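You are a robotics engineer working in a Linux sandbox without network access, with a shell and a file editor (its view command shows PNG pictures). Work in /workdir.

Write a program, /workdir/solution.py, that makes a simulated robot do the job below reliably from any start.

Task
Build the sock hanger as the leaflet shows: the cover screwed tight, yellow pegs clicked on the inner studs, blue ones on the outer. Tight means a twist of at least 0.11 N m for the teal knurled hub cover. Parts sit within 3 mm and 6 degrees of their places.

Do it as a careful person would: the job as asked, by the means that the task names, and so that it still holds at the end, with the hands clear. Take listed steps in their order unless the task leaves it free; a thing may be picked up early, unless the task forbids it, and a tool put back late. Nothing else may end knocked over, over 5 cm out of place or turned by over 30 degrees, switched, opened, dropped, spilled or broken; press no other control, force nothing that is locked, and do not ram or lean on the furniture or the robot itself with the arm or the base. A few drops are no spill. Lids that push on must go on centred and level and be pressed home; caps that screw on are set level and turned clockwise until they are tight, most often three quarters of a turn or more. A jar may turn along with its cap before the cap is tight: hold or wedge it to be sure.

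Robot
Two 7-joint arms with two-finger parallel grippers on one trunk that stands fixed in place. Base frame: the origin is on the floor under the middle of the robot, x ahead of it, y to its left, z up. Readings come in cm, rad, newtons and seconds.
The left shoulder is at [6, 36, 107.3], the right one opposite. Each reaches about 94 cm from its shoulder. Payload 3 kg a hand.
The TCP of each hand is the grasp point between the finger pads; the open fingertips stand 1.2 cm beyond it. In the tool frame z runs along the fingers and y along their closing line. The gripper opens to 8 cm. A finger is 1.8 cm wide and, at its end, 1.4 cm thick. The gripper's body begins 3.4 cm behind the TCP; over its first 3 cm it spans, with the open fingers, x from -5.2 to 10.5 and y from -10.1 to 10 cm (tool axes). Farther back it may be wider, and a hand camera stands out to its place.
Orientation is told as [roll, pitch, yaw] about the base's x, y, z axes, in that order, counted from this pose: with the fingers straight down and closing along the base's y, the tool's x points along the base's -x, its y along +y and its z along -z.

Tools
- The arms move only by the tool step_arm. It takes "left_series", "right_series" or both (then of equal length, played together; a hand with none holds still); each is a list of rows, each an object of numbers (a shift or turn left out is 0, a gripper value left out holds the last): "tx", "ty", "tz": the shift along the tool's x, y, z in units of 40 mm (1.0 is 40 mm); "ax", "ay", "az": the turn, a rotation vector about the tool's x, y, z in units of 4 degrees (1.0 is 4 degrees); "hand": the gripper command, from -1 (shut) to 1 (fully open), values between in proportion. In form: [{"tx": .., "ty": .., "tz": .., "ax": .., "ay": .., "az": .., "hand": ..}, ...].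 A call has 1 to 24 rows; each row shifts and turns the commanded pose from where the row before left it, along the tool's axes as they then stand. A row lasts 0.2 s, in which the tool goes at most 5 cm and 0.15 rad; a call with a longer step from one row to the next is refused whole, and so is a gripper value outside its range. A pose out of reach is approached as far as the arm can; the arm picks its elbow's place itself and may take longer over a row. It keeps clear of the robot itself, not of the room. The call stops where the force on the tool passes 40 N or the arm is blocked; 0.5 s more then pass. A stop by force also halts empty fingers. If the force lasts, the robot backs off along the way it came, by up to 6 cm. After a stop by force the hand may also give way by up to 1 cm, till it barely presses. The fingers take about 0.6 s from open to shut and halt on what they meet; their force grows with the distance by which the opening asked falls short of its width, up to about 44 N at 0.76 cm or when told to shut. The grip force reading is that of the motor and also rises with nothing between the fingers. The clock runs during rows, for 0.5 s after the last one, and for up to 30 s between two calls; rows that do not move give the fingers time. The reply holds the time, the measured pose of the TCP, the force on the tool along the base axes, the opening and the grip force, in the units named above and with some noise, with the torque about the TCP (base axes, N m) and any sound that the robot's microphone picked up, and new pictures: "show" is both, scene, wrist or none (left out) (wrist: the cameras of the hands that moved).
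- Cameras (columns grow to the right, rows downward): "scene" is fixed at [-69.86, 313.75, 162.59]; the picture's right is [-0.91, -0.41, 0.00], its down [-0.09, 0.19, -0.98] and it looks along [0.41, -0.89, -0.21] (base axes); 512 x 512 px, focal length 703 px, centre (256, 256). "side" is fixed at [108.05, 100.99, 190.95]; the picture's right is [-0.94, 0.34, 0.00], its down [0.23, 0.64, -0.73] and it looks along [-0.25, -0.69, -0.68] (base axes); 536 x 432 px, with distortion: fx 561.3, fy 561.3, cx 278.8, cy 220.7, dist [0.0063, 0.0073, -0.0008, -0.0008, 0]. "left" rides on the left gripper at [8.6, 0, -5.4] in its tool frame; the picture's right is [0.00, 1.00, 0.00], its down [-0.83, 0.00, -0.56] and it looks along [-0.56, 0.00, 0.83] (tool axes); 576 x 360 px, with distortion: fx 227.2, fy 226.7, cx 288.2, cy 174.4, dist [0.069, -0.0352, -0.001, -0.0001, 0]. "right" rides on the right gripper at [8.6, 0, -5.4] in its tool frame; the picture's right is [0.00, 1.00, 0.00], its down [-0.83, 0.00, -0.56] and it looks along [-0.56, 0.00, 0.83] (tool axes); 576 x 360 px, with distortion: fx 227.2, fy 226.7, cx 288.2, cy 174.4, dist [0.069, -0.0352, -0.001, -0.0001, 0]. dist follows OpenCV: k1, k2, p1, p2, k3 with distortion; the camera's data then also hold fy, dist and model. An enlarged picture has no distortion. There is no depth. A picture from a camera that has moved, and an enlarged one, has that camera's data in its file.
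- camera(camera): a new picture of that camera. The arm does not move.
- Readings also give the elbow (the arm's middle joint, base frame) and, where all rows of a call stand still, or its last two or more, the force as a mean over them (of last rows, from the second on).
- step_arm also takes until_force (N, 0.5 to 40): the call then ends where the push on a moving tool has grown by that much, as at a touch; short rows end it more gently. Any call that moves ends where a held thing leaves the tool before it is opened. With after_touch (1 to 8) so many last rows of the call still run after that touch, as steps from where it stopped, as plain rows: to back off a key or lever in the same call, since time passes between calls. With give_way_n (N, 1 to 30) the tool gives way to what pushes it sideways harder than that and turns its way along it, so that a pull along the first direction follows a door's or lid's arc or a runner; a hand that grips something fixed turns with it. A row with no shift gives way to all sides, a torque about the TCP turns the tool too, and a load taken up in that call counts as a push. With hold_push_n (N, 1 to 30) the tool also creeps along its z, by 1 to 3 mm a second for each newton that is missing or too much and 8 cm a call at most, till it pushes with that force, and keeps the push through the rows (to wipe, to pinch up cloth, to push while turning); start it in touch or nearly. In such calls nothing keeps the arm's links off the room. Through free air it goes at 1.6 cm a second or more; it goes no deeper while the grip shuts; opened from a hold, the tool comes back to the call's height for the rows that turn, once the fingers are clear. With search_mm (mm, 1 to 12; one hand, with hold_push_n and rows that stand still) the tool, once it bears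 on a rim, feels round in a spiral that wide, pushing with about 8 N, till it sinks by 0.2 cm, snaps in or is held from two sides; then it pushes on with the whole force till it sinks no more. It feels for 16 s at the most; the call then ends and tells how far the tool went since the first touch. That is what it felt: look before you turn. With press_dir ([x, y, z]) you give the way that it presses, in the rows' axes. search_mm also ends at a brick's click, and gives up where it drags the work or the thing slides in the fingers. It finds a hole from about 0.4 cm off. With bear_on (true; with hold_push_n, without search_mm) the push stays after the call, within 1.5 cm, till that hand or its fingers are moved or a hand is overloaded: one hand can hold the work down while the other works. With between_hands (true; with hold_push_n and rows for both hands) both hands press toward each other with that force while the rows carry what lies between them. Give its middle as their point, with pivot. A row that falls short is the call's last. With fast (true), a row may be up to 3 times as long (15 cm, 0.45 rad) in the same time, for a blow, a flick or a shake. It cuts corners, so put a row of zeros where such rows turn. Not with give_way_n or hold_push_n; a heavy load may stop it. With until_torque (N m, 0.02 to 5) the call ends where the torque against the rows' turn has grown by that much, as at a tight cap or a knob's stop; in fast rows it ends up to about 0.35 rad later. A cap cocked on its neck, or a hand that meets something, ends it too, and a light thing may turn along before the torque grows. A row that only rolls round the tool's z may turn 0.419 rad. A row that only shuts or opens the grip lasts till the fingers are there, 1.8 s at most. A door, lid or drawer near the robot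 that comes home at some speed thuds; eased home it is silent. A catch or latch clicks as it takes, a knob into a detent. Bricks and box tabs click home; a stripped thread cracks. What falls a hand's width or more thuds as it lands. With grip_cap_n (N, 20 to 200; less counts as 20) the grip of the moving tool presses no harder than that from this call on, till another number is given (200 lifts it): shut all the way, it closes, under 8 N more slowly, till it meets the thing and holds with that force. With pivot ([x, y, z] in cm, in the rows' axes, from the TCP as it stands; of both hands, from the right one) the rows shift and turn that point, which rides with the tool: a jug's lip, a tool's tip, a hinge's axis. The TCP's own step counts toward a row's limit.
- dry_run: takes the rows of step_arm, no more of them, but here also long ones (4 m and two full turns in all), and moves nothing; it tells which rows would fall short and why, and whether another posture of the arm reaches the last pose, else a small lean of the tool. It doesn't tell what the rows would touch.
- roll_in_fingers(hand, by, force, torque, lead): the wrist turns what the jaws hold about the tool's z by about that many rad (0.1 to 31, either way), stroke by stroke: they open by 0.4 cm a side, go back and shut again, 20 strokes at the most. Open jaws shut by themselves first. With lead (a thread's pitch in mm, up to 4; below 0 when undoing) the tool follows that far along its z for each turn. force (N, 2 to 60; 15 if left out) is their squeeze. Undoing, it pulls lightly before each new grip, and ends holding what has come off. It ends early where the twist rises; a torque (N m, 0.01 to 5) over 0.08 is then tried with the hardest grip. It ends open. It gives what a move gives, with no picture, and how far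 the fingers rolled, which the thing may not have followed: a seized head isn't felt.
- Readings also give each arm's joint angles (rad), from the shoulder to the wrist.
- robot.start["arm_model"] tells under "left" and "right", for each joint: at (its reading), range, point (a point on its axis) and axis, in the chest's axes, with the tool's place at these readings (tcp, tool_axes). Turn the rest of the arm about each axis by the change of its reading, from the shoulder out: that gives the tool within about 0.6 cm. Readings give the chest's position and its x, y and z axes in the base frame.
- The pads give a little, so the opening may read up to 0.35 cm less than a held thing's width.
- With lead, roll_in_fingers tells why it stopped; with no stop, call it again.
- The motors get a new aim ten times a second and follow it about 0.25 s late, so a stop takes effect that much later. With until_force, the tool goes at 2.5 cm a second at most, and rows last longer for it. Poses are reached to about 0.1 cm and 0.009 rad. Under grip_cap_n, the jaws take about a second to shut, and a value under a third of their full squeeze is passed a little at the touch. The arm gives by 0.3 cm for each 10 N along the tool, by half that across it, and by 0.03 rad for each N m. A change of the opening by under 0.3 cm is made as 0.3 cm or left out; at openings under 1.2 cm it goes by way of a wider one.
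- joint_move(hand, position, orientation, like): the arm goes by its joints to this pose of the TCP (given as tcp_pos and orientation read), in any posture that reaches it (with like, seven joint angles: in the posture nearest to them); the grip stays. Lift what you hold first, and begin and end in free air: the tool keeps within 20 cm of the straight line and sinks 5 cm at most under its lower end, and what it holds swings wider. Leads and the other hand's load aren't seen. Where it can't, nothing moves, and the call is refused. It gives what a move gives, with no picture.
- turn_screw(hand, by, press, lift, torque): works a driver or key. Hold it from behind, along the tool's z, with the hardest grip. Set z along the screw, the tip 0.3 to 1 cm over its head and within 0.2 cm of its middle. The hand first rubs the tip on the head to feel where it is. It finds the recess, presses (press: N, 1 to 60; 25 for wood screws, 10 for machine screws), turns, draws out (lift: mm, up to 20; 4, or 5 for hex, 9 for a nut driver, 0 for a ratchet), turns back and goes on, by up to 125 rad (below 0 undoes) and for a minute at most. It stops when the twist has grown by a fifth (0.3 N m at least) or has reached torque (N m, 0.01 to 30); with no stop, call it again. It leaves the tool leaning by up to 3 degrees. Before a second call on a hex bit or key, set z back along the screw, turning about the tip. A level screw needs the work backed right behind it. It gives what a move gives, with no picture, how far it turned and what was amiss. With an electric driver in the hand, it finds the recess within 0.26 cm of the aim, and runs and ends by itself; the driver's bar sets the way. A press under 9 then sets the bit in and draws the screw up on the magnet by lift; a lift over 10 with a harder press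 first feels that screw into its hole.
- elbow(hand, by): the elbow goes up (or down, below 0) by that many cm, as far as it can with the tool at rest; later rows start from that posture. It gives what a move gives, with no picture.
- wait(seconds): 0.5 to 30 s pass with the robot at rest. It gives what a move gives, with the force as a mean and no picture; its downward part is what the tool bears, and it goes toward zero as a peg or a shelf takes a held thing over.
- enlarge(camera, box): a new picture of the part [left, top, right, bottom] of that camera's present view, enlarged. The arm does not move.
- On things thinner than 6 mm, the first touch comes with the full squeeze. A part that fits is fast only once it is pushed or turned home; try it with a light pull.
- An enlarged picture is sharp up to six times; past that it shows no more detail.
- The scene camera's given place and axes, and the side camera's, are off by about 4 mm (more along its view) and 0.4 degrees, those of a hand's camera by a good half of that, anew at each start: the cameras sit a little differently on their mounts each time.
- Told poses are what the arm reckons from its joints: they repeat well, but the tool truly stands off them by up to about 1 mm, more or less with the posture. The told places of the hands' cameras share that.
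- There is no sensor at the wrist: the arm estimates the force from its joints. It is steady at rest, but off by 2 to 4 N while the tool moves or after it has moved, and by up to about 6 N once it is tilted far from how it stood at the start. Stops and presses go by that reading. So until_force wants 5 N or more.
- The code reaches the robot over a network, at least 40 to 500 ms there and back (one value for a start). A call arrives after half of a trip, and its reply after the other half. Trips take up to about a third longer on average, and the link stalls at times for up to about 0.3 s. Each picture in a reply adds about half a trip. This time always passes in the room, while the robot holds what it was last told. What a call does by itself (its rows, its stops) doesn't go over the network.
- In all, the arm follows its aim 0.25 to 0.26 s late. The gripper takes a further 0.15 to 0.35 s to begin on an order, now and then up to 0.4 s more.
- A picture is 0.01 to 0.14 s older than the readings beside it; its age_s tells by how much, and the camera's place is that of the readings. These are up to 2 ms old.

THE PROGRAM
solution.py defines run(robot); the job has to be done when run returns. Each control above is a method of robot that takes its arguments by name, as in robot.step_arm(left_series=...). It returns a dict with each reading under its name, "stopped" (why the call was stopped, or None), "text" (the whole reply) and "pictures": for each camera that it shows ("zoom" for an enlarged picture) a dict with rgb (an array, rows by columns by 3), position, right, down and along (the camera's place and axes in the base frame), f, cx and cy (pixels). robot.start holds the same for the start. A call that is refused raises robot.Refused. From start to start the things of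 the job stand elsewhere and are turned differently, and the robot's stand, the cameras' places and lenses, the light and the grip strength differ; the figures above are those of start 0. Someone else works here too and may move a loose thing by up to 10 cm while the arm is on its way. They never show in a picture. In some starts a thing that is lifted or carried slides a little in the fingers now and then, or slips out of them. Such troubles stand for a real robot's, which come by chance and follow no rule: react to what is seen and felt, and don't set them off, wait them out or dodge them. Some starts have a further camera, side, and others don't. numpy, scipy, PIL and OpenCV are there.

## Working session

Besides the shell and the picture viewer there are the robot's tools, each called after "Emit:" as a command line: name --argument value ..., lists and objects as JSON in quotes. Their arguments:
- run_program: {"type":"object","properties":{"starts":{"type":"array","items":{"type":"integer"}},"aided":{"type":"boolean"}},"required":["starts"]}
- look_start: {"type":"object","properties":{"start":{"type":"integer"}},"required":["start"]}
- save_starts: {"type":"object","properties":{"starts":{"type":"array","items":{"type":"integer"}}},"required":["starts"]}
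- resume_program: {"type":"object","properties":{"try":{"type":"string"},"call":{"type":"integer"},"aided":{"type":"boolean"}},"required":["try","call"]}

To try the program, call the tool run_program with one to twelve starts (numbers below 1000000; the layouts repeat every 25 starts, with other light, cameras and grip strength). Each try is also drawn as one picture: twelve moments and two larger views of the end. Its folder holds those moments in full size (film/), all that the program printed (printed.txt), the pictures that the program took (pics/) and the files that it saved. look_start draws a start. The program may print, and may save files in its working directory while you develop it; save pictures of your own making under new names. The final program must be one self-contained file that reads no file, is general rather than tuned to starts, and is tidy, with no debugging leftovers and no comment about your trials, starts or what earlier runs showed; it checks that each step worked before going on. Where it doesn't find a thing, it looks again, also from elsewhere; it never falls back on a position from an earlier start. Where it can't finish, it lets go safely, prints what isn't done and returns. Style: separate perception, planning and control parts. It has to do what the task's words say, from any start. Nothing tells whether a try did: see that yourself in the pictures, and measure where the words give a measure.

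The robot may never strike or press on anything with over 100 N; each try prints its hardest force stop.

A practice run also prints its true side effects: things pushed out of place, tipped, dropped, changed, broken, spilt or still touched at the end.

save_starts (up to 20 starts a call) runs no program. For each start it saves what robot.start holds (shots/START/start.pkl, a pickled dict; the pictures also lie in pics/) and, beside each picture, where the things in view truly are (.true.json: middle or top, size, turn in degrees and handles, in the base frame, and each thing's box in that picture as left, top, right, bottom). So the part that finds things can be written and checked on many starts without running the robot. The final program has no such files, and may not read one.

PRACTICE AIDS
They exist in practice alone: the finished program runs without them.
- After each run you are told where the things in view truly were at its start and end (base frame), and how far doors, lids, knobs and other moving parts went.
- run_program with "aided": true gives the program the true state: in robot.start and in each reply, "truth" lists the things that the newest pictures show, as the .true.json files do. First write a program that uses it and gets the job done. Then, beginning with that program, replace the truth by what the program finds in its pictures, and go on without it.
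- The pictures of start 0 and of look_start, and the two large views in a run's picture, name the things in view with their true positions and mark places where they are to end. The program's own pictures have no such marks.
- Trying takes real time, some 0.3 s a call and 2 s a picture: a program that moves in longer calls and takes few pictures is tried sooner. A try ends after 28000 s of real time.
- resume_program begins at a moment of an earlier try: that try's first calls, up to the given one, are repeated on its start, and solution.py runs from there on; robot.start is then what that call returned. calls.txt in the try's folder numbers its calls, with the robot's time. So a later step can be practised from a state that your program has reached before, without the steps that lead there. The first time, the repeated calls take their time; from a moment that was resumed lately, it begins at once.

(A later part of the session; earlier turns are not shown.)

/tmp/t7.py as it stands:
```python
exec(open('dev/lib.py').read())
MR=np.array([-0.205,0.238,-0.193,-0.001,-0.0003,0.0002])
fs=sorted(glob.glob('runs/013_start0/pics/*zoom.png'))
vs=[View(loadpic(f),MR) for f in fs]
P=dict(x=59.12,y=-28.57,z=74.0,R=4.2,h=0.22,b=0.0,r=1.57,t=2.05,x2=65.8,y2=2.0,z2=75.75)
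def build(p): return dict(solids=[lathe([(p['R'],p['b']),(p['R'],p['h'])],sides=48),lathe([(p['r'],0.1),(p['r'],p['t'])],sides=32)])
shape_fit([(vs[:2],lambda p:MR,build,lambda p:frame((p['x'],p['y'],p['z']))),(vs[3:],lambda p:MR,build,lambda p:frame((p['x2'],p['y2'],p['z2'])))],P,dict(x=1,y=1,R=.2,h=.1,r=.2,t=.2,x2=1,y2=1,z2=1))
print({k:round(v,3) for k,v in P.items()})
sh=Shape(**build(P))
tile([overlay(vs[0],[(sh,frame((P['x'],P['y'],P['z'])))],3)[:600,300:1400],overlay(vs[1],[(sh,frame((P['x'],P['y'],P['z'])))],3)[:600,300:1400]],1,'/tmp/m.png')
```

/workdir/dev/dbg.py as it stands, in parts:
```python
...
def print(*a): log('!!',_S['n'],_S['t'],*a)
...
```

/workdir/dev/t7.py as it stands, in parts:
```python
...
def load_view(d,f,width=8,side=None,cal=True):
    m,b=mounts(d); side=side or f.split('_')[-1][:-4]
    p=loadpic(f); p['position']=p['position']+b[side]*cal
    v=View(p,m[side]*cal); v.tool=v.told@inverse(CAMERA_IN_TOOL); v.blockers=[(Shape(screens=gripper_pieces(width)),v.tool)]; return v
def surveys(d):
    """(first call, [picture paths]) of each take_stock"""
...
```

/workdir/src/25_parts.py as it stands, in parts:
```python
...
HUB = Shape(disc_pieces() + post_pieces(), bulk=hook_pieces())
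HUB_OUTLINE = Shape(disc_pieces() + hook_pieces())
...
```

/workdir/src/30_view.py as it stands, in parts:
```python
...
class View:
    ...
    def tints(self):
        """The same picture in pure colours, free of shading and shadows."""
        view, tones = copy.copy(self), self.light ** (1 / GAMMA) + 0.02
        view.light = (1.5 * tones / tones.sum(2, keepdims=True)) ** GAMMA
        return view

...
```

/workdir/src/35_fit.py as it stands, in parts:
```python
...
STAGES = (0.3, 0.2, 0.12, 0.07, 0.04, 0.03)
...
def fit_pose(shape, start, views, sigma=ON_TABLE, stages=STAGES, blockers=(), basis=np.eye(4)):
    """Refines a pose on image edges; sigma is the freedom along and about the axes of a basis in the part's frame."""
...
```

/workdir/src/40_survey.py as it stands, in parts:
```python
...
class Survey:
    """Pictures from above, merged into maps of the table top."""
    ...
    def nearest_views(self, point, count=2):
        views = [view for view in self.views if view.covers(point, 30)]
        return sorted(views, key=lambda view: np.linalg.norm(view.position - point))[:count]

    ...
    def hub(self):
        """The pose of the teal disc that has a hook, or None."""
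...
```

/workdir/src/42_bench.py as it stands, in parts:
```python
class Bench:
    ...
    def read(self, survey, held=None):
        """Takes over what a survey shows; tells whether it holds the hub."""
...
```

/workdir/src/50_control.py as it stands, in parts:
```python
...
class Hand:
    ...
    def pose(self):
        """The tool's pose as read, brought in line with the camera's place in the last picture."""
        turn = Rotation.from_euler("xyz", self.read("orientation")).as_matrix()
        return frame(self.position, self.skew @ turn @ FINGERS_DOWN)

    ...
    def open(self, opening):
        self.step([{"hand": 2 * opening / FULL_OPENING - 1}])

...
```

```bash
cd /workdir && cat src/60_job.py; cat dev/dbg.py dev/mk.sh dev/slip.py
```

```text
# ============================================================================
# The job
# ============================================================================


class Assembly(Handler):
    """The steps of the leaflet, each checked before the next one begins."""

    PATIENCE = 14
    STROKE, FINAL_STROKE, LIGHT_PUSH, FIRM_PUSH = 5.1, 0.75, 12.0, 28.0
    # Where to aim beside the seen place of a pin or stud, one try after the other.
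    MISSES = ((0, 0, 0), (0, 0, 0), (0.15, 0, 0), (-0.15, 0, 0), (0, 0.15, 0), (0, -0.15, 0))

    def __init__(self, robot):
        super().__init__(robot)
        self.sited = self.tight = self.inspected = False

    def next_step(self):
        bench, (left, right) = self.bench, self.rig.hands
        if not self.sited:
            return self.site_hub
        for hand in (right, left):
            if not hand.calibrated:
                return functools.partial(self.calibrate, hand)
        if bench.vacant("arm"):
            return self.fit_arm
        if bench.vacant("cover"):
            return self.fit_cover
        if not self.tight:
            return self.tighten
        for colour in STUDS:
            if bench.vacant(colour):
                return functools.partial(self.fit_peg, colour)
        return None if self.inspected else self.inspect

    def work(self):
        """Goes on till the hanger is built; returns the last mishap if it has to give up."""
        mishap = None
        for _ in range(self.PATIENCE):
            try:
                self.recover()
                for step in iter(self.next_step, None):
                    step()
                return None
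            except Mishap as error:
                mishap = error
                print(f"Starting over from what is done: {error}.")
        return mishap

    def recover(self):
        """Frees the hands and finds out how everything lies."""
        for hand in self.rig.hands:
            if hand.load and (hand.load.thing is self.bench.hub or hand.width < 0.5 * hand.load.grip.width):
                self.let_go(hand)
        self.take_stock()
        for hand in self.rig.hands:
            if hand.load:
                spots = free_spots(self.bench, hand, hand.load.thing, self.bench.hub.pose)
                spots = [spot[0] for spot in spots if hand.reach.strain(hand.tool_for(spot[0])) < math.inf]
                if not spots:
                    raise Mishap("there is no room to put a part down")
                self.put_down(hand, spots[0])
        left, right = (hand.reach for hand in self.rig.hands)
        if site_cost(self.bench, left, right, self.bench.hub.pose, standing_room(self.bench)) == math.inf:
            self.sited = False

    def finish(self):
        for hand in self.rig.hands:
            if hand.load:
                hand.move(shifted(hand.pose, z=self.bench.table - hand.position[2]), step=1, until_force=8)
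                self.let_go(hand)
            self.park(hand)

    def undone(self):
        names = {"arm": "arms", "cover": "cover", "yellow": "yellow pegs", "blue": "blue pegs"}
        items = [f"{name} ({len(self.bench.vacant(kind))} missing)" for kind, name in names.items() if self.bench.vacant(kind)]
        return items + ["tightening the cover"] * (not self.tight) + ["the last check"] * (not self.inspected)

    # Step 1: the hub

    def clear(self, points, site):
        """Sets aside the loose things that lie under these points."""
        for thing in list(self.bench.loose):
            if not Terrain(self.bench, [thing], 0.8).bare(points) and not self.set_aside(thing, site):
                raise Mishap(f"the {thing.kind} part is in the way and cannot be moved")

    def site_hub(self):
        site = plan_site(self.bench, self.rig.left.reach, self.rig.right.reach)
        if site is None:
            raise Mishap("there is no room for the hanger")
        self.move_hanger(site)
        self.sited = True

    def move_hanger(self, goal):
        """Brings the hub with all that is on it to another pose, just clear of the table."""
        bench, hub = self.bench, self.bench.hub
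        own = apply(inverse(hub.pose), footprint([hub] + bench.fitted()))
        turn, shift = wrap(yaw_of(goal) - yaw_of(hub.pose)), goal[:3, 3] - hub.pose[:3, 3]
        way = [shifted(hub.pose @ flat_frame(0, 0, 0, t * turn), *(t * shift)) for t in np.linspace(0, 1, 25)]
        self.clear(np.vstack([apply(pose, own) for pose in (way if bench.filled else [goal])]), goal)

        def replan():
            terrain = Terrain(bench, bench.others(), 0.4)
            grips = CARRY_GRIPS["hub"] if bench.vacant("cover") else HANGER_GRIPS
            hands = self.rig.hands if bench.vacant("cover") else [self.rig.right]
            return plan_transfer(hands, hub, grips, [(goal, 0.0, None)], terrain, terrain)

        plan = replan()
        if plan is None:
            raise Mishap("the hub cannot be moved")
        hand = self.take(plan, replan).hand
        goal = shifted(goal, z=hub.pose[2, 3] - goal[2, 3])
        if bench.filled:
            moved = hand.move(shifted(hand.pose, z=0.3), hand.tool_for(shifted(goal, z=0.3)), hand.tool_for(goal), step=1.5)
            hub.pose = shifted(hand.load_pose, z=goal[2, 3] - hand.load_pose[2, 3])
            self.let_go(hand, self.HOVER)
            if not moved:
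                raise Mishap("the hanger was stopped on its way")
            hub.pose = goal
            self.locate(hub, hand.close_up(hub.corners, 0.9))
        else:
            self.put_down(hand, goal)

    # Step 2: the arms

    def take_part(self, kind):
        """Takes the loose part that is easiest to fit; returns the plan, or None if none can go straight to its place."""
        hand = self.fitter(kind)
        if not self.bench.supply(kind):
            raise Mishap(f"no {kind} part is to be seen")
        plan = cheapest(plan_fitting(self.bench, hand, thing) for thing in self.bench.supply(kind))
        return plan and self.take(plan, lambda: plan_fitting(self.bench, hand, plan.thing))

    def fetch(self, things):
        """Lays the first of these things that can be moved at a better place."""
        if not any(self.set_aside(thing, self.bench.hub.pose) for thing in things):
            raise Mishap("no part can be brought within reach")

    def fit_arm(self):
        bench, hub = self.bench, self.bench.hub
        plan = self.take_part("arm")
        if plan is None:
            near = [thing for thing in bench.loose if distance_to(thing, hub.middle) < STAR_RADIUS + 1]
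            return self.fetch(near + sorted(bench.supply("arm"), key=lambda arm: arm.middle[0]))
        hand, spoke = plan.hand, plan.spoke
        self.travel(hand, hand.tool_for(shifted(bench.seat("arm", spoke), z=1.35)))
        for miss in self.MISSES:
            self.locate(hub, hand.close_up(hub.corners, 0), self.locate_load(hand))
            if inverse(hand.load.held)[0, 3] < HUB_RADIUS - PIN_CIRCLE + FINGER_HALF + 0.05:
                raise Mishap("the arm is held too near its hole")
            if self.drop_on_pin(hand, bench.seat("arm", spoke) @ frame(miss)):
                break
        else:
            raise Mishap("the arm does not go onto its pin")
        self.let_go(hand, 4)
        arm = Thing("arm", bench.seat("arm", spoke))
        view = hand.close_up(np.vstack([hub.corners, arm.corners]), 0)
        self.locate(hub, view, [(ARM, arm.pose)])
        self.check_seat(arm, spoke, view, (0.3, 0.3, 0.3, 0.02, 0.05, 0.05))

    def drop_on_pin(self, hand, seat):
        """Lowers the held arm onto its pin; if it stays on top, lifts it again and says so."""
        hand.settle(shifted(seat, z=1.1))
        start = hand.load_pose[2, 3] - seat[2, 3]
        hand.nudge(z=0.55 - start, step=1)
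        self.check_grip(hand)
        if hand.load_pose[2, 3] - seat[2, 3] > 0.76:
            hand.nudge(z=0.8, step=1)
            return False
        hand.nudge(z=-0.52, step=0.3)
        return True

    def check_seat(self, thing, spoke, view, sigma):
        """Marks a place as filled if the picture shows the part sitting in it."""
        fit = fit_pose(thing.shape, thing.pose, [view], sigma, blockers=self.bench.blockers(thing))
        distance, angle = gap(self.bench.seat(thing.kind, spoke) if thing.kind == "arm" else thing.pose, fit.pose)
        if fit.support < 0.5 or distance > 0.3 or angle > 0.1:
            raise Mishap(f"the {thing.kind} part does not sit in its place")
        self.bench.filled.add((thing.kind, spoke))

    # Step 3: the cover

    def stroke_start(self, hand, point):
        """The tool's pose at a point, with the wrist wound back for a long clockwise turn."""
        return tool_pose(point, hand.reach.middle_yaw(point) + self.STROKE / 2)

    def fit_cover(self):
        bench, hub = self.bench, self.bench.hub
        plan = self.take_part("cover")
        if plan is None:
            return self.fetch(bench.supply("cover"))
        hand = plan.hand
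        tool = self.stroke_start(hand, hub.pose[:3, 3] + (5.3 + KNOB_HOLD) * UP)
        self.travel(hand, shifted(tool, *(5 * heading(tool_angles(tool)[0]))))
        self.locate(hub, hand.close_up(hub.corners, 0), self.locate_load(hand))
        top = flat_frame(*hub.pose[:3, 3] + (POST_TOP + 0.3) * UP, yaw_of(hand.load_pose))
        hand.move(hand.tool_for(shifted(top, z=1)))
        hand.settle(top)
        hand.nudge(z=THREAD_START - 0.15 - (hand.load_pose[2, 3] - hub.pose[2, 3]), step=0.4)
        self.check_grip(hand)
        if hand.load_pose[2, 3] - hub.pose[2, 3] > THREAD_START + 0.35:
            hand.nudge(z=2)
            raise Mishap("the cover does not go onto the post")
        bench.filled.add(("cover", 0))
        self.screw(hand, self.STROKE, self.LIGHT_PUSH)

    def screw(self, hand, angle, push):
        """One clockwise stroke while pressing down, which holds the hub fast on the table; then lets go."""
        hand.step([{}] * 4, hold_push_n=push)
        hand.roll(angle, min(0.22, angle / 12), hold_push_n=push, until_torque=0.7)
        hand.nudge(z=max(hand.push - 2, 0) / 20)
        self.let_go(hand, 1.2)

    def tighten(self):
        """Screws the cover down till it drags the hub round against a firm press on the table."""
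        bench, hub, hand = self.bench, self.bench.hub, self.rig.right
        self.clear(footprint([Thing("arm", hub.pose @ flat_frame(0, 0, 0, yaw) @ spoke_frame(0))
                              for yaw in np.radians(np.arange(0, 360, 5))]), hub.pose)
        firm, last_height = False, math.inf
        for _ in range(12):
            point = hub.pose[:3, 3] + (THREAD_START + KNOB_HOLD + 2.2) * UP
            self.travel(hand, self.stroke_start(hand, point), 4.6)
            view, before = hand.close_up(hub.corners, 0.5), yaw_of(hub.pose)
            cover = self.locate_screwed(view)
            height = cover.pose[2, 3] - hub.pose[2, 3] - ARM_SIDE
            if firm and height < 0.2 and abs(wrap(yaw_of(hub.pose) - before, math.pi / 3)) > 0.2:
                self.tight = True
                return self.take_stock()
            firm, last_height = not firm and (height < 0.1 or height > last_height - 0.07), height
            cover.pose = frame(cover.pose[:3, 3])
            self.close_on(hand, cover, knob_grip(tool_angles(hand.pose)[0]))
            self.screw(hand, *((self.FINAL_STROKE, self.FIRM_PUSH) if firm else (self.STROKE, self.LIGHT_PUSH)))
        raise Mishap("the cover does not get tight")

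    def locate_screwed(self, view):
        """Finds the cover on its post, and the hub with its arms under it."""
        hub = self.bench.hub
        start = shifted(frame(hub.pose[:3, 3]), z=(ARM_SIDE + THREAD_START) / 2)
        start = search_pose(COVER, start, view, (0.9, 0.9, 0.3, 0, 0, 0), 0.15)
        fit = fit_pose(COVER, start, [view], (0.3, 0.3, 0.4, 0.005, 0.005, 0))
        if fit.support < 0.55:
            raise Mishap("the cover is not on the post")
        blockers = [(COVER, fit.pose)]
        start = flat_frame(*fit.pose[:2, 3], hub.pose[2, 3], yaw_of(hub.pose))
        start = search_pose(STAR, start, view, (0, 0, 0, 0, 0, math.pi / 6), 0.08, blockers)
        hub.pose = fit_pose(STAR, start, [view], (0.1, 0.1, 0.1, 0, 0, 0.2), blockers=blockers).pose
        return Thing("cover", fit.pose)

    # Steps 4 and 5: the pegs

    def fit_peg(self, colour):
        bench, hand = self.bench, self.fitter(colour)
        plan = self.take_part(colour)
        if plan is None:
            pose = plan_turn(bench, hand, colour)
            return self.fetch(bench.supply(colour)) if pose is None else self.move_hanger(pose)
        arm = Thing("arm", bench.seat("arm", plan.spoke))
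        on_arm = inverse(arm.pose) @ plan.goal
        self.travel(hand, hand.tool_for(shifted(plan.goal, z=2.2)))
        for miss in self.MISSES:
            around = apply(arm.pose @ on_arm, box(-3.5, 3.5, -1, 1, -ARM_SIDE, 0))
            self.locate(arm, hand.close_up(around), self.locate_load(hand))
            if self.snap_on(hand, arm.pose @ on_arm @ frame(miss)):
                break
        else:
            raise Mishap("the peg does not click onto its stud")
        askew = wrap(yaw_of(arm.pose) - yaw_of(bench.seat("arm", plan.spoke)))
        if abs(askew) > 0.012:
            straight = arm.pose @ flat_frame(0, 0, 0, -askew)
            hand.move(straight @ inverse(arm.pose) @ hand.pose, step=0.2)
            arm.pose = straight
        self.let_go(hand)
        peg = Thing(colour, arm.pose @ on_arm)
        self.check_seat(peg, plan.spoke, hand.close_up(peg.corners, 1.0), (0.3, 0.3, 0.3, 0.05, 0.05, 0.1))

    def snap_on(self, hand, seat):
        """Presses the held peg onto its stud till it clicks; if it does not, lifts it again and says so."""
        hand.settle(shifted(seat, z=1.2))
        aim = hand.load_pose[2, 3] - seat[2, 3]
        for depth in np.arange(-0.35, -1.4, -0.15):
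            hand.nudge(z=depth - aim, step=0.25)
            aim, clicked = depth, self.rig.heard("snap")
            if clicked or hand.push > 26:
                break
        hand.nudge(z=hand.load_pose[2, 3] - seat[2, 3] - aim)
        self.check_grip(hand)
        if not clicked:
            hand.move(hand.tool_for(shifted(seat, z=2.2)), step=1)
        return clicked

    # The last check

    def inspect(self):
        self.inspected = True


def run(robot):
    job = Assembly(robot)
    mishap = job.work()
    job.finish()
    print(f"Not done: {', '.join(job.undone())} ({mishap})." if mishap else "The sock hanger is built.")

# ---- dev logging ----
import time as _time, traceback as _tb
np.set_printoptions(precision=2,suppress=True,linewidth=200)
def xyyaw(p): return np.array([*p[:3,3],np.degrees(yaw_of(p))])
def tw(p): return np.concatenate([p[:3,3],np.degrees(rotvec(p[:3,:3]))])
_KNOWN=('t:','left_','right_','chest','left joints','right joints')
def extra(r): return ' | '.join(l for l in r['text'].split('\n') if not l.startswith(_KNOWN+('stops so far',)))
_log=open('log.txt','w'); _print=print; _S={'n':0,'t':0,'rig':None}
def log(*a): _print(*a,file=_log,flush=True)
def print(*a): log('!!',_S['n'],_S['t'],*a)
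_names={id(HUB):'hub',id(ARM):'arm',id(COVER):'cover',id(PEG):'peg',id(STAR):'star',id(BOARD):'board'}
def dump(view,items,tag='',blockers=()):
    sc=1.5
    im=cv2.resize(view.rgb[...,::-1],None,fx=sc,fy=sc,interpolation=cv2.INTER_CUBIC)
    for sh,pose in items:
        p=sh.trace(view,pose,blockers,spacing=5)[2]
        for u in view.project(apply(pose,p)):
            cv2.circle(im,tuple(((u+0.5)*sc*8-4).round().astype(int)),7,(0,0,255),-1,cv2.LINE_AA,3)
    cv2.imwrite('ov%04d_%s.jpg'%(_S['n'],tag),im)
_call=Rig.call
def _logged_call(self,name,**a):
    r=_call(self,name,**a); _S['n']+=1; _S['t']=r.get('t'); _S['rig']=self
    if name not in ('camera','enlarge'):
        for h in self.hands:
            if f'{h.side}_series' in a or a.get('hand')==h.side:
                log(f"    {_S['n']} t={r['t']} {h.side[0]}{len(a.get(h.side+'_series',[]))} p={h.position} a={np.array(tool_angles(h.pose))} F={np.array(h.read('force'))} Mz={h.read('moment')[2]} w={h.width} j={np.array(h.read('joint angles')).round(1)}",extra(r))
    return r
Rig.call=_logged_call
_sfit=Sighting.fit
def _logged_fit(self,shape,pose,view,basis,blockers=()):
    f=_sfit(self,shape,pose,view,basis,blockers); held=self is HELD
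    log(f"  FIT {_S['n']} {'held' if held else 'rest'} {_names[id(shape)]} s={f.support:.2f} n={f.count} at={xyyaw(f.pose)} d={tw(inverse(pose@basis)@f.pose@basis)}")
    if f.support<0.72 or (held and (shape is not PEG or gap(pose,f.pose)[0]>0.2)): dump(view,[(shape,f.pose)],_names[id(shape)],blockers)
    return f
Sighting.fit=_logged_fit
def _wrap(cls,name,after=None):
    f=getattr(cls,name)
    def g(self,*a,**k):
        log(f"> {name} {_S['n']} t={_S['t']}",*[x if isinstance(x,(str,int,float)) else getattr(x,'side',getattr(x,'kind','')) for x in a])
        r=f(self,*a,**k)
        if after: after(self,r,*a)
        return r
    setattr(cls,name,g)
def _stock(self,r,*a):
    b=self.bench; log('  STOCK table',round(b.table,2),'hub',xyyaw(b.hub.pose),'board',b.board and xyyaw(b.board.pose),'edge',b.top[:,0].min().round(1),'backdrop',MAP_POINTS[b.backdrop>0][:,0].min() if b.backdrop.any() else None)
    log('   ',' '.join(f"{t.kind[0]}{np.array([*t.middle[:2],math.degrees(yaw_of(t.pose))]).round(1)}" for t in b.loose))
_wrap(Handler,'take_stock',_stock)
_wrap(Handler,'calibrate',lambda s,r,h:log('  MOUNT',h.side,(h.mount*[1,1,1,100,100,100]).round(3).tolist(),'bias',h.bias,'hub',xyyaw(s.bench.hub.pose)))
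_wrap(Handler,'take',lambda s,r,*a:log('  TOOK',r.thing.kind,r.hand.side,'spoke',r.spoke,'grip',np.array([*r.grip.pose[:3,3],*tool_angles(r.grip.pose)]),'goal',xyyaw(r.goal),'cost',round(r.cost,2)))
for _n in ('set_aside','put_down'): _wrap(Handler,_n)
for _n in ('site_hub','move_hanger','fit_arm','fit_cover','tighten','screw','fit_peg','inspect','recover','finish'): _wrap(Assembly,_n)
_cs=Assembly.check_seat
def _logged_seat(self,thing,spoke,view,sigma):
    f=fit_pose(thing.shape,thing.pose,[view],sigma,blockers=self.bench.blockers(thing))
    log(f"  SEAT {_S['n']} {thing.kind} {spoke} s={f.support:.2f}",tw(inverse(self.bench.seat('arm',spoke) if thing.kind=='arm' else thing.pose)@f.pose))
    try: return _cs(self,thing,spoke,view,sigma)
    except Mishap: dump(view,[(thing.shape,f.pose)],'seat'); raise
Assembly.check_seat=_logged_seat
_ls=Assembly.locate_screwed
def _logged_screwed(self,view):
    c=_ls(self,view); log(f"  SCREWED {_S['n']} cover",c.pose[:3,3],'hub',xyyaw(self.bench.hub.pose),'h',round(c.pose[2,3]-self.bench.hub.pose[2,3],3)); dump(view,[(COVER,c.pose),(STAR,self.bench.hub.pose)],'screwed'); return c
Assembly.locate_screwed=_logged_screwed
_run=run
def run(robot):
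    try: _run(robot)
    except Exception: log(_tb.format_exc()); raise
def truth_line(tr):
    hub=[t for t in tr if 'hanger hub' in t['name']]
    if not hub: return ''
    h=hub[0]; out=[]
    for t in tr:
        if 'arm' in t['name'] and 'hanger' in t['name'] and math.dist(t['centre'][:2],h['centre'][:2])<15:
            out.append((round((t['yaw']-h['yaw'])%360),(t['yaw']-h['yaw']+30)%60-30))
    return f"hub {h['centre']} {h['yaw']} arms "+' '.join(f'{a}:{b:+.0f}' for a,b in sorted(out))
_call2=Rig.call
def _truth_call(self,name,**a):
    r=_call2(self,name,**a)
    if name in ('camera','enlarge') and r.get('truth'):
        import json
        with open('truth.jsonl','a') as f: f.write(json.dumps({'n':_S['n'],'truth':r['truth']})+'\n')
        s=truth_line(r['truth'])
        if s: log('  TRUTH',_S['n'],s)
    return r
Rig.call=_truth_call
#!/bin/bash
# mk.sh experiment.py : build solution.py from src + dbg + experiment
cd /workdir; cat src/*.py dev/dbg.py "$@" > solution.py; python3 -m py_compile solution.py

# ---- practice-only drop injector ----
import random as _random
_rng=_random.Random()
DROP={'arm':0.0,'cover':0.0,'yellow':0.0,'blue':0.0}; _D={'armed':False,'left':99,'seeded':False}
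_travel=Handler.travel
def _drop_travel(self,hand,goal,opening=None):
    if not _D['seeded']:
        _D['seeded']=True; _rng.seed(int(hand.lens['rgb'].sum()))
    _D['armed']=bool(hand.load) and _D['left']>0 and _rng.random()<DROP.get(hand.load.thing.kind,0) and hand
    try: return _travel(self,hand,goal,opening)
    finally: _D['armed']=False
Handler.travel=_drop_travel
_step=Hand.step
def _drop_step(self,rows,**o):
    if _D['armed'] is self and len(rows)>4:
        _D['armed']=False; _D['left']-=1
        k=_rng.randrange(1,len(rows)-2); rows=[dict(r) for r in rows[:k+3]]
        rows[k]['hand']=2*(self.width+1.2)/8-1
        _step(self,rows,**o); log('  DROP',_S['n'],self.load.thing.kind,'row',k,self.position)
        _step(self,[{'hand':-1}]); self.rig.reading['stopped']='dropped'
        return False
    return _step(self,rows,**o)
Hand.step=_drop_step
```

```bash
cd /workdir && ls; ls runs | tail -30; ls dev; cat dev/lib.py dev/picof.py dev/t7.py dev/sum.py
```

```text
__pycache__
bak
dev
m0.png
m1.png
m2.png
pics
runs
shots
solution.py
src
start0
012_start121
013_start0
014_start0
015_start0
016_start0
017_start0
018_start203
018_start207
018_start212
019_start212
020_start300
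020_start301
020_start302
020_start304
020_start305
020_start306
020_start308
020_start309
020_start310
020_start311
020_start313
020_start314
021_start301
021_start304
022_start300
022_start302
022_start305
022_start306
022_start308
022_start311
base.py
dbg.py
e1.py
e10.py
e11.py
e2.py
e3.py
e4.py
e5.py
e6.py
e7.py
e8.py
e9.py
fitpeg.py
geo.py
lib.py
mk.sh
mont.py
picof.py
sk1.py
slip.py
sum.py
t1.py
t2.py
t3.py
t4.py
t5.py
t6.py
t7.py
import math, json, glob, sys, pickle
import cv2
import numpy as np
from scipy.spatial import ConvexHull
from scipy.spatial.transform import Rotation
np.set_printoptions(precision=3,suppress=True,linewidth=160)
for f in sorted(glob.glob("/workdir/src/*.py")):
    exec(compile(open(f).read(),f,'exec'))
def loadpic(path):
    d=json.load(open(path.replace('.png','.json')))
    d={k:(np.array(v) if isinstance(v,list) else v) for k,v in d.items()}
    d['rgb']=cv2.imread(path)[...,::-1].copy()
    return d
def overlay(view,items,sc=2,blockers=()):
    im=cv2.resize(view.rgb[...,::-1],None,fx=sc,fy=sc,interpolation=cv2.INTER_CUBIC)
    for sh,pose in items:
        e,t,p,tg=sh.trace(view,pose,blockers,spacing=4)
        for u in view.project(apply(pose,p)):
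            cv2.circle(im,tuple(((u+0.5)*sc*8-4).round().astype(int)),6,(0,0,255),-1,cv2.LINE_AA,3)
    return im
def tile(ims,cols,name):
    H=max(i.shape[0] for i in ims); W=max(i.shape[1] for i in ims)
    M=np.zeros(((len(ims)+cols-1)//cols*H,cols*W,3),np.uint8)
    for k,i in enumerate(ims): M[(k//cols)*H:(k//cols)*H+i.shape[0],(k%cols)*W:(k%cols)*W+i.shape[1]]=i
    cv2.imwrite(name,M)
def shape_fit(groups,params,sig,reaches=(8,6,5,4,3,3,2,2,2)):
    """groups: list of (views, mountfn(params), builder(params)->kwargs, posefn(params)); fits all params with sig>0"""
    keys=[k for k in params if sig.get(k,0)>0]; p0=dict(params)
    for reach in reaches:
        Js=[];rs=[];ws=[]
        for views,mf,build,pf in groups:
            kw=build(params); sh=Shape(**kw); pose=pf(params)
            alts=[]
            for k in keys:
                q=dict(params); q[k]+=1e-4; kq=build(q)
                alts.append((np.vstack(list(kq.get('solids',[]))+list(kq.get('marks',[]))),pf(q),mf(q)))
            for v in views:
                v.remount(mf(params))
                e,t,p,tg=sh.trace(v,pose,spacing=3)
                if len(p)==0: continue
                px,n,al=edge_normals(v,pose,p,tg); off,st=find_edges(v,px,n,al,reach)
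                J=[]
                for C,po,m in alts:
                    v.remount(m); pp=C[sh.ends[e,0]]*(1-t)+C[sh.ends[e,1]]*t
                    J.append(((v.project(apply(po,pp))-px)*n).sum(1)/1e-4)
                v.remount(mf(params))
                Js.append(np.array(J).T); rs.append(off); ws.append(np.clip((st-2)/10,0,1))
        J=np.vstack(Js); r=np.concatenate(rs); w0=np.concatenate(ws)
        S=np.array([sig[k] for k in keys]); cur=np.array([params[k]-p0[k] for k in keys]); d=np.zeros(len(keys))
        for it in range(5):
            w=w0/(1+((r-J@d)/(0.4*reach))**2)**2/10
            d=np.linalg.solve(J.T@(J*w[:,None])+np.diag(1/S**2),J.T@(w*r)-cur/S**2)
        for k,x in zip(keys,d): params[k]+=x
    print('med abs',np.median(np.abs(r[w0>0.5])),len(r))
    return params
def tw(p): return np.concatenate([p[:3,3],np.degrees(rotvec(p[:3,:3]))])
def xyyaw(p): return np.array([*p[:3,3],np.degrees(yaw_of(p))])
def hand_view(path,width=8,mount=np.zeros(6)):
    v=View(loadpic(path),mount); v.tool=v.told@inverse(CAMERA_IN_TOOL); v.blockers=[(Shape(screens=gripper_pieces(width)),v.tool)]; return v
import glob,json,re
def pics_by_call(d):
    """call number -> picture path, by order"""
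    calls=[int(l.split()[0]) for l in open(d+'/calls.txt') if l.split()[-1] in('camera','enlarge')]
    fs=sorted((f for f in glob.glob(d+'/pics/*.png') if not f.split('/')[-1].startswith('000')),key=lambda f:int(f.split('/')[-1].split('_')[0]))
    assert len(fs)==len(calls),(len(fs),len(calls))
    return dict(zip(calls,fs))
def truth_by_call(d):
    return {r['n']:r['truth'] for r in map(json.loads,open(d+'/truth.jsonl'))}
exec(open('/workdir/dev/lib.py').read()); sys.path.insert(0,'/workdir/dev')
from picof import *
import time,re
def mounts(d):
    m={'left':np.zeros(6),'right':np.zeros(6)}; b={'left':np.zeros(3),'right':np.zeros(3)}
    for l in open(d+'/log.txt'):
        if 'MOUNT' in l:
            s=l.split()[1]; m[s]=np.array(eval(l[l.index('['):l.index(']')+1]))/[1,1,1,100,100,100]; b[s]=np.array(l.split('bias [')[1].split(']')[0].split(),float)
    return m,b
def load_view(d,f,width=8,side=None,cal=True):
    m,b=mounts(d); side=side or f.split('_')[-1][:-4]
    p=loadpic(f); p['position']=p['position']+b[side]*cal
    v=View(p,m[side]*cal); v.tool=v.told@inverse(CAMERA_IN_TOOL); v.blockers=[(Shape(screens=gripper_pieces(width)),v.tool)]; return v
def surveys(d):
    """(first call, [picture paths]) of each take_stock"""
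    p=pics_by_call(d); out=[]; L=open(d+'/log.txt').read().split('\n')
    for i,l in enumerate(L):
        if l.startswith('> take_stock'):
            n=int(l.split()[2]); end=next((int(x.split()[2]) for x in L[i+1:] if x.startswith('> ')),9999)
            ks=[k for k in p if n<k<=end and not p[k].endswith('zoom.png')][:4]
            if len(ks)==4: out.append((ks,[p[k] for k in ks]))
    return out
if __name__=='__main__':
  for d in sorted(glob.glob('runs/022_*'))+sorted(glob.glob('runs/021_*')):
    tr=truth_by_call(d)
    for j,(ks,fs) in enumerate(surveys(d)[:7]):
        views=[load_view(d,f,cal=j>0) for f in fs]; t0=time.time()
        s=Survey(views,74.03 if j else None); b=Bench(); b.table=74.03 if j else None
        ok=b.read(s); T=[t for k in ks for t in tr[k]]
        h=next(t for t in T if 'hanger hub' in t['name']); c=next((t for t in T if 'cover' in t['name']),None)
        yaw=math.radians(h['yaw']+60); hc=np.array(h['centre'][:2])-4.55*heading(yaw+math.pi/6)
        if not ok: print(d,ks[0],'NO HUB'); continue
        print(d[5:],ks[0],'hub err',(b.hub.pose[:2,3]-hc).round(2),round(math.degrees(wrap(yaw_of(b.hub.pose)-yaw)),1),round(b.table,2),'cover err',c and (b.loose[0].pose[:2,3]-c['centre'][:2]).round(1),c and c['tilt'],round(time.time()-t0,1))
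import sys,glob,re
for d in sorted(glob.glob(f'/workdir/runs/{sys.argv[1]}_*')):
    L=open(d+'/log.txt').read().split('\n'); print('==',d.split('/')[-1])
    for l in L:
        if l.startswith('!!') or 'Error' in l or 'stopped in' in l or 'out of reach' in l or ('heard' in l and 'snap' not in l) or 'left the' in l:
            print('  ',re.sub(r'F=.*j=\[[^]]*\]','',l.strip())[:int(sys.argv[2]) if len(sys.argv)>2 else 170])
```

View /workdir/start0/pics/000_side.png

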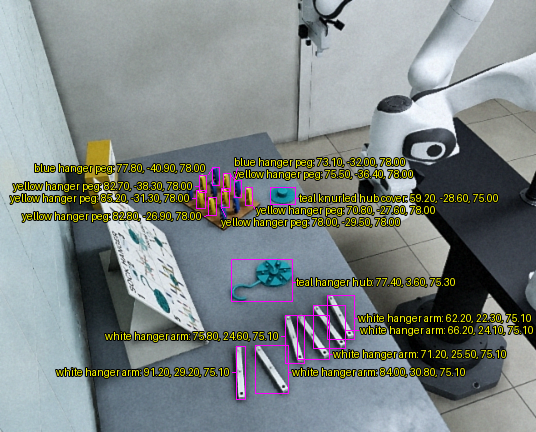

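```bash
cd /workdir && cat > dev/t8.py <<'EOF'
exec(open('/workdir/dev/t7.py').read().split("if __name__")[0])
for d in sorted(glob.glob('runs/020_*'))+sorted(glob.glob('runs/022_*'))+sorted(glob.glob('runs/018_*')):
    ks,fs=surveys(d)[0]
    views=[load_view(d,f,cal=False) for f in fs]
    s=Survey(views); pose=s.hub(); vs=s.nearest_views(pose[:3,3],4); ts=[v.tints() for v in vs]
    a=fit_pose(HUB_OUTLINE,pose,ts,(1,1,1,0,0,0.1),(0.6,0.45)+STAGES).pose
    b=fit_pose(HUB,a,vs,(1,1,1,0,0,0.02),STAGES).pose
    c=fit_pose(HUB_OUTLINE,pose,vs,(1,1,1,0,0,0.1),(0.6,0.45)+STAGES).pose
    print(d[5:],round(s.table,2),a[2,3].round(2),b[2,3].round(2),c[2,3].round(2),len(vs))
EOF
python3 dev/t8.py
```

```text
020_start300 74.2 74.48 74.52 74.53 4
020_start301 73.0 73.38 73.4 73.1 4
020_start302 73.6 73.84 73.86 73.88 4
020_start304 73.6 73.93 73.92 73.93 4
020_start305 73.8 74.06 74.06 74.06 4
020_start306 73.8 74.11 74.13 74.13 4
020_start308 73.8 74.19 74.25 74.24 4
020_start309 73.6 73.82 73.89 73.9 4
020_start310 73.2 73.56 73.59 73.59 4
020_start311 74.2 74.43 74.31 74.28 4
020_start313 73.6 73.88 73.92 73.93 4
020_start314 74.0 74.24 74.22 74.13 4
022_start300 74.2 74.47 74.52 74.52 4
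022_start302 73.6 73.94 73.94 73.86 4
022_start305 73.6 73.92 73.94 73.97 4
022_start306 73.8 74.07 74.13 73.79 4
022_start308 73.8 74.19 74.24 74.25 4
022_start311 74.2 74.43 74.29 74.27 4
018_start203 73.4 73.71 73.74 73.75 4
018_start207 73.8 73.95 73.94 73.96 4
018_start212 73.4 73.74 73.84 73.81 4
```

```bash
cd /workdir && for d in runs/020_*; do echo $d $(grep -m1 STOCK $d/log.txt | cut -c1-60) $(grep -m1 'FIT.*hub' $d/log.txt | cut -c1-80); grep MOUNT $d/log.txt | cut -c1-130; done; diff bak/b/42_bench.py src/42_bench.py | head -60
```

```text
runs/020_start300 STOCK table 74.51 hub [ 72.84 1.9 74.51 -11.65] board FIT 13 rest hub s=0.85 n=1126 at=[ 73.19 2.31 74.27 -11.62] d=[ 0.26 0.46
  MOUNT right [-0.143, -0.055, 0.156, 0.043, -0.03, 0.026] bias [0. 0. 0.] hub [ 66.75   1.94  74.07 -34.95]
  MOUNT left [-0.185, 0.071, 0.367, 0.064, -0.078, -0.04] bias [0.  0.  0.1] hub [ 66.76   1.79  74.07 -34.85]
runs/020_start301 STOCK table 73.41 hub [ 68.55 -0.21 73.41 -10.24] board FIT 12 rest hub s=0.74 n=1136 at=[ 68.71 -0.48 73.97 -10.62] d=[ 0.21 -0.24
  MOUNT right [-0.063, -0.033, -0.243, 0.02, -0.14, -0.028] bias [0. 0. 0.] hub [ 67.16   8.02  74.15 -29.93]
  MOUNT left [0.185, -0.009, -0.212, 0.241, 0.149, 0.044] bias [0.   0.   0.22] hub [ 67.04   8.01  74.15 -29.88]
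runs/020_start302 STOCK table 73.86 hub [ 65.84 -0.28 73.86 -53.54] board FIT 13 rest hub s=0.85 n=1120 at=[ 65.74 -0.33 74.01 -53.51] d=[-0.02 -0.12
  MOUNT right [0.1, 0.245, -0.213, -0.21, -0.028, 0.007] bias [0. 0. 0.] hub [ 67.1    2.12  74.06 -35.  ]
  MOUNT left [0.009, 0.03, -0.007, -0.218, 0.049, 0.055] bias [ 0.  0. -0.] hub [ 67.07   2.05  74.06 -35.11]
runs/020_start304 STOCK table 73.89 hub [ 70.52 -6.76 73.89 -19.6 ] board FIT 12 rest hub s=0.78 n=1139 at=[ 70.58 -6.9 74.07 -19.34] d=[ 0.11 -0.1
  MOUNT right [-0.119, -0.102, -0.026, 0.029, -0.067, -0.006] bias [0. 0. 0.] hub [ 67.2    1.96  74.07 -34.78]
  MOUNT left [0.031, 0.027, 0.046, -0.19, 0.0, -0.06] bias [ 0.    0.   -0.02] hub [ 67.42   1.83  74.07 -34.9 ]
runs/020_start305 STOCK table 74.02 hub [ 74.51 -1.18 74.02 -22.52] board FIT 12 rest hub s=0.77 n=1129 at=[ 74.68 -1.26 74.1 -22.11] d=[ 0.19 -0.01
  MOUNT right [-0.138, 0.112, 0.14, -0.096, -0.126, -0.022] bias [0. 0. 0.] hub [ 66.85   4.05  74.11 -34.41]
  MOUNT left [-0.009, -0.063, 0.099, 0.095, -0.034, -0.055] bias [0.   0.   0.23] hub [ 66.9    3.94  74.11 -34.45]
runs/020_start306 STOCK table 74.11 hub [ 72.03 -0.58 74.11 -59.28] board FIT 13 rest hub s=0.83 n=1087 at=[ 72.21 -0.94 74. -59.7 ] d=[ 0.4 -0.03
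  MOUNT right [0.174, -0.091, -0.164, 0.106, 0.041, 0.011] bias [0. 0. 0.] hub [ 69.18   5.13  74.02 -44.59]
  MOUNT left [-0.119, -0.241, -0.111, -0.26, 0.039, 0.04] bias [0.   0.   0.01] hub [ 69.3    5.07  74.02 -44.53]
runs/020_start308 STOCK table 74.24 hub [ 68.47 7.61 74.24 -53.24] board FIT 13 rest hub s=0.85 n=1079 at=[ 68.51 7.49 73.81 -53.19] d=[ 0.12 -0.04
  MOUNT right [0.123, 0.066, 0.1, 0.035, 0.027, 0.011] bias [0. 0. 0.] hub [ 69.06   6.09  74.01 -29.7 ]
  MOUNT left [-0.097, 0.167, -0.194, 0.013, 0.035, 0.021] bias [ 0.    0.   -0.02] hub [ 68.93   6.02  74.01 -29.75]
runs/020_start309 STOCK table 73.89 hub [ 76.19 7.15 73.89 -51.33] board FIT 12 rest hub s=0.73 n=1086 at=[ 75.89 6.89 73.44 -51.53] d=[ 0.01 -0.4
  MOUNT right [0.115, -0.121, -0.136, -0.04, 0.152, 0.127] bias [0. 0. 0.] hub [ 69.6    5.08  74.   -44.95]
  MOUNT left [0.002, -0.029, -0.672, 0.082, 0.047, 0.035] bias [0.   0.   0.09] hub [ 69.55   5.02  74.   -45.18]
runs/020_start310 STOCK table 73.58 hub [72.51 1.32 73.58 -8.8 ] board [ 78 FIT 13 rest hub s=0.82 n=1124 at=[72.44 1.06 73.9 -9.01] d=[-0.03 -0.27 0.3
  MOUNT right [-0.138, 0.041, -0.143, -0.04, 0.001, 0.08] bias [0. 0. 0.] hub [ 69.19   6.25  73.92 -29.74]
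  MOUNT left [0.166, -0.141, -0.159, 0.194, 0.069, 0.014] bias [ 0.    0.   -0.04] hub [ 69.1    6.26  73.92 -29.86]
runs/020_start311 STOCK table 74.22 hub [ 72.16 3.85 74.22 -38.47] board FIT 13 rest hub s=0.86 n=1098 at=[ 72.46 3.82 73.9 -38.14] d=[ 0.26 0.16
  MOUNT right [-0.132, 0.453, 0.381, -0.287, 0.09, 0.115] bias [0. 0. 0.] hub [ 66.86   2.05  74.07 -35.35]
  MOUNT left [-0.139, 0.025, -0.258, 0.125, -0.136, -0.096] bias [ 0.    0.   -0.02] hub [ 66.99   2.15  74.07 -34.99]
runs/020_start313 STOCK table 73.92 hub [ 71.89 -1. 73.92 -58.58] board FIT 13 rest hub s=0.86 n=1119 at=[ 71.81 -0.91 73.87 -58.7 ] d=[-0.12 -0.03
  MOUNT right [-0.232, 0.042, -0.065, -0.017, -0.044, 0.056] bias [0. 0. 0.] hub [ 67.27   2.03  74.08 -35.13]
  MOUNT left [-0.034, 0.079, 0.06, -0.118, 0.06, 0.059] bias [0.   0.   0.17] hub [ 67.2    1.93  74.08 -35.22]
runs/020_start314 STOCK table 74.19 hub [ 65.55 0.73 74.19 -21.28] board FIT 13 rest hub s=0.82 n=1107 at=[ 65.49 0.84 73.98 -21.35] d=[-0.09 0.08
  MOUNT right [0.178, -0.013, -0.158, -0.039, 0.095, 0.092] bias [0. 0. 0.] hub [ 66.69   1.79  74.11 -35.25]
  MOUNT left [-0.143, 0.086, 0.099, -0.186, 0.008, 0.007] bias [0.   0.   0.11] hub [ 66.83   1.83  74.11 -35.05]
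7a8
>         self.skews = [0.0] * SPOKES
10c11
<         return self.hub.pose @ seat_frame(kind, spoke)
---
>         return self.hub.pose @ seat_frame(kind, spoke, self.skews[spoke])
41,42c42,43
<         discs = sorted(survey.discs(), key=lambda disc: -disc[1] - (disc[2] is not None))
<         if not discs or (discs[0][2] is None and (self.hub is None or discs[0][1] < 4.5)):
---
>         pose = survey.hub()
>         if pose is None:
44c45
<         self.read_hub(survey, *discs[0])
---
>         self.read_hub(survey, pose)
47,50c48
<         self.loose = []
<         for centre, _, _ in discs[1:1 + wanted["cover"]]:
<             pose = flat_frame(*centre, self.table, 0)
<             self.loose.append(Thing("cover", fit_pose(COVER, pose, survey.nearest_views(pose[:3, 3]), ROUND).pose))
---
>         self.loose = [Thing("cover", survey.cover(self.hub.pose))] if wanted["cover"] else []
59,65c57,81
<     def read_hub(self, survey, centre, radius, hook):
<         yaw = yaw_of(self.hub.pose) if hook is None else hook - HOOK_ANGLE
<         self.hub = Thing("hub", flat_frame(*centre, survey.table, yaw))
<         freedom = (1, 1, 1.0 if self.table is None else 0, 0, 0, 0.05)
<         self.hub.pose = fit_pose(HUB, self.hub.pose, survey.nearest_views(self.hub.middle, 4), freedom,
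<                                  (0.6, 0.45) + STAGES, self.blockers(self.hub)).pose
<         self.table = survey.table = self.hub.pose[2, 3]
---
>     def read_hub(self, survey, pose):
>         self.hub, self.loose = Thing("hub", pose), []
>         views = survey.nearest_views(self.hub.middle, 4)
>         if self.table is None:
>             pose = fit_pose(HUB, pose, views, (1, 1, 1, 0, 0, 0.02), (0.6, 0.45) + STAGES).pose
>             self.table = survey.table = pose[2, 3]
>         self.hub.pose = fit_pose(HUB_OUTLINE, pose, [view.tints() for view in views], (1, 1, 0, 0, 0, 0.1),
>                                  (0.45,) + STAGES, self.blockers(self.hub)).pose
> 
>     def read_hanger(self, view):
>         """Corrects the hub's pose and the skews of its arms from a picture of the whole; tells whether all of them show."""
>         hub, tints = self.hub, view.tints()
>         blockers = [(thing.shape, thing.pose) for thing in self.fitted()]
>         start = search_pose(HUB_OUTLINE, hub.pose, tints, (0.3, 0.3, 0, 0, 0, 1.0), 0.3, blockers, lever=9)
>         hub.pose = start
>         blockers = [(thing.shape, thing.pose) for thing in self.fitted()]
>         fit = fit_pose(HUB_OUTLINE, start, [tints], (0.5, 0.5, 0, 0, 0, 0.1), blockers=blockers)
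>         hub.pose, supports = fit.pose, [fit.support]
>         for spoke in range(SPOKES):
>             arm = Thing("arm", hub.pose @ spoke_frame(spoke))
>             start = search_pose(ARM, arm.pose, view, (0, 0, 0, 0, 0, 0.08), 0.2, self.blockers(arm), lever=ARM_END)
>             fit = fit_pose(ARM, start, [view], (0.06, 0.06, 0, 0, 0, 0.05), blockers=self.blockers(arm))
>             self.skews[spoke] = wrap(yaw_of(fit.pose) - yaw_of(arm.pose))
>             supports.append(fit.support)
>         return supports
```

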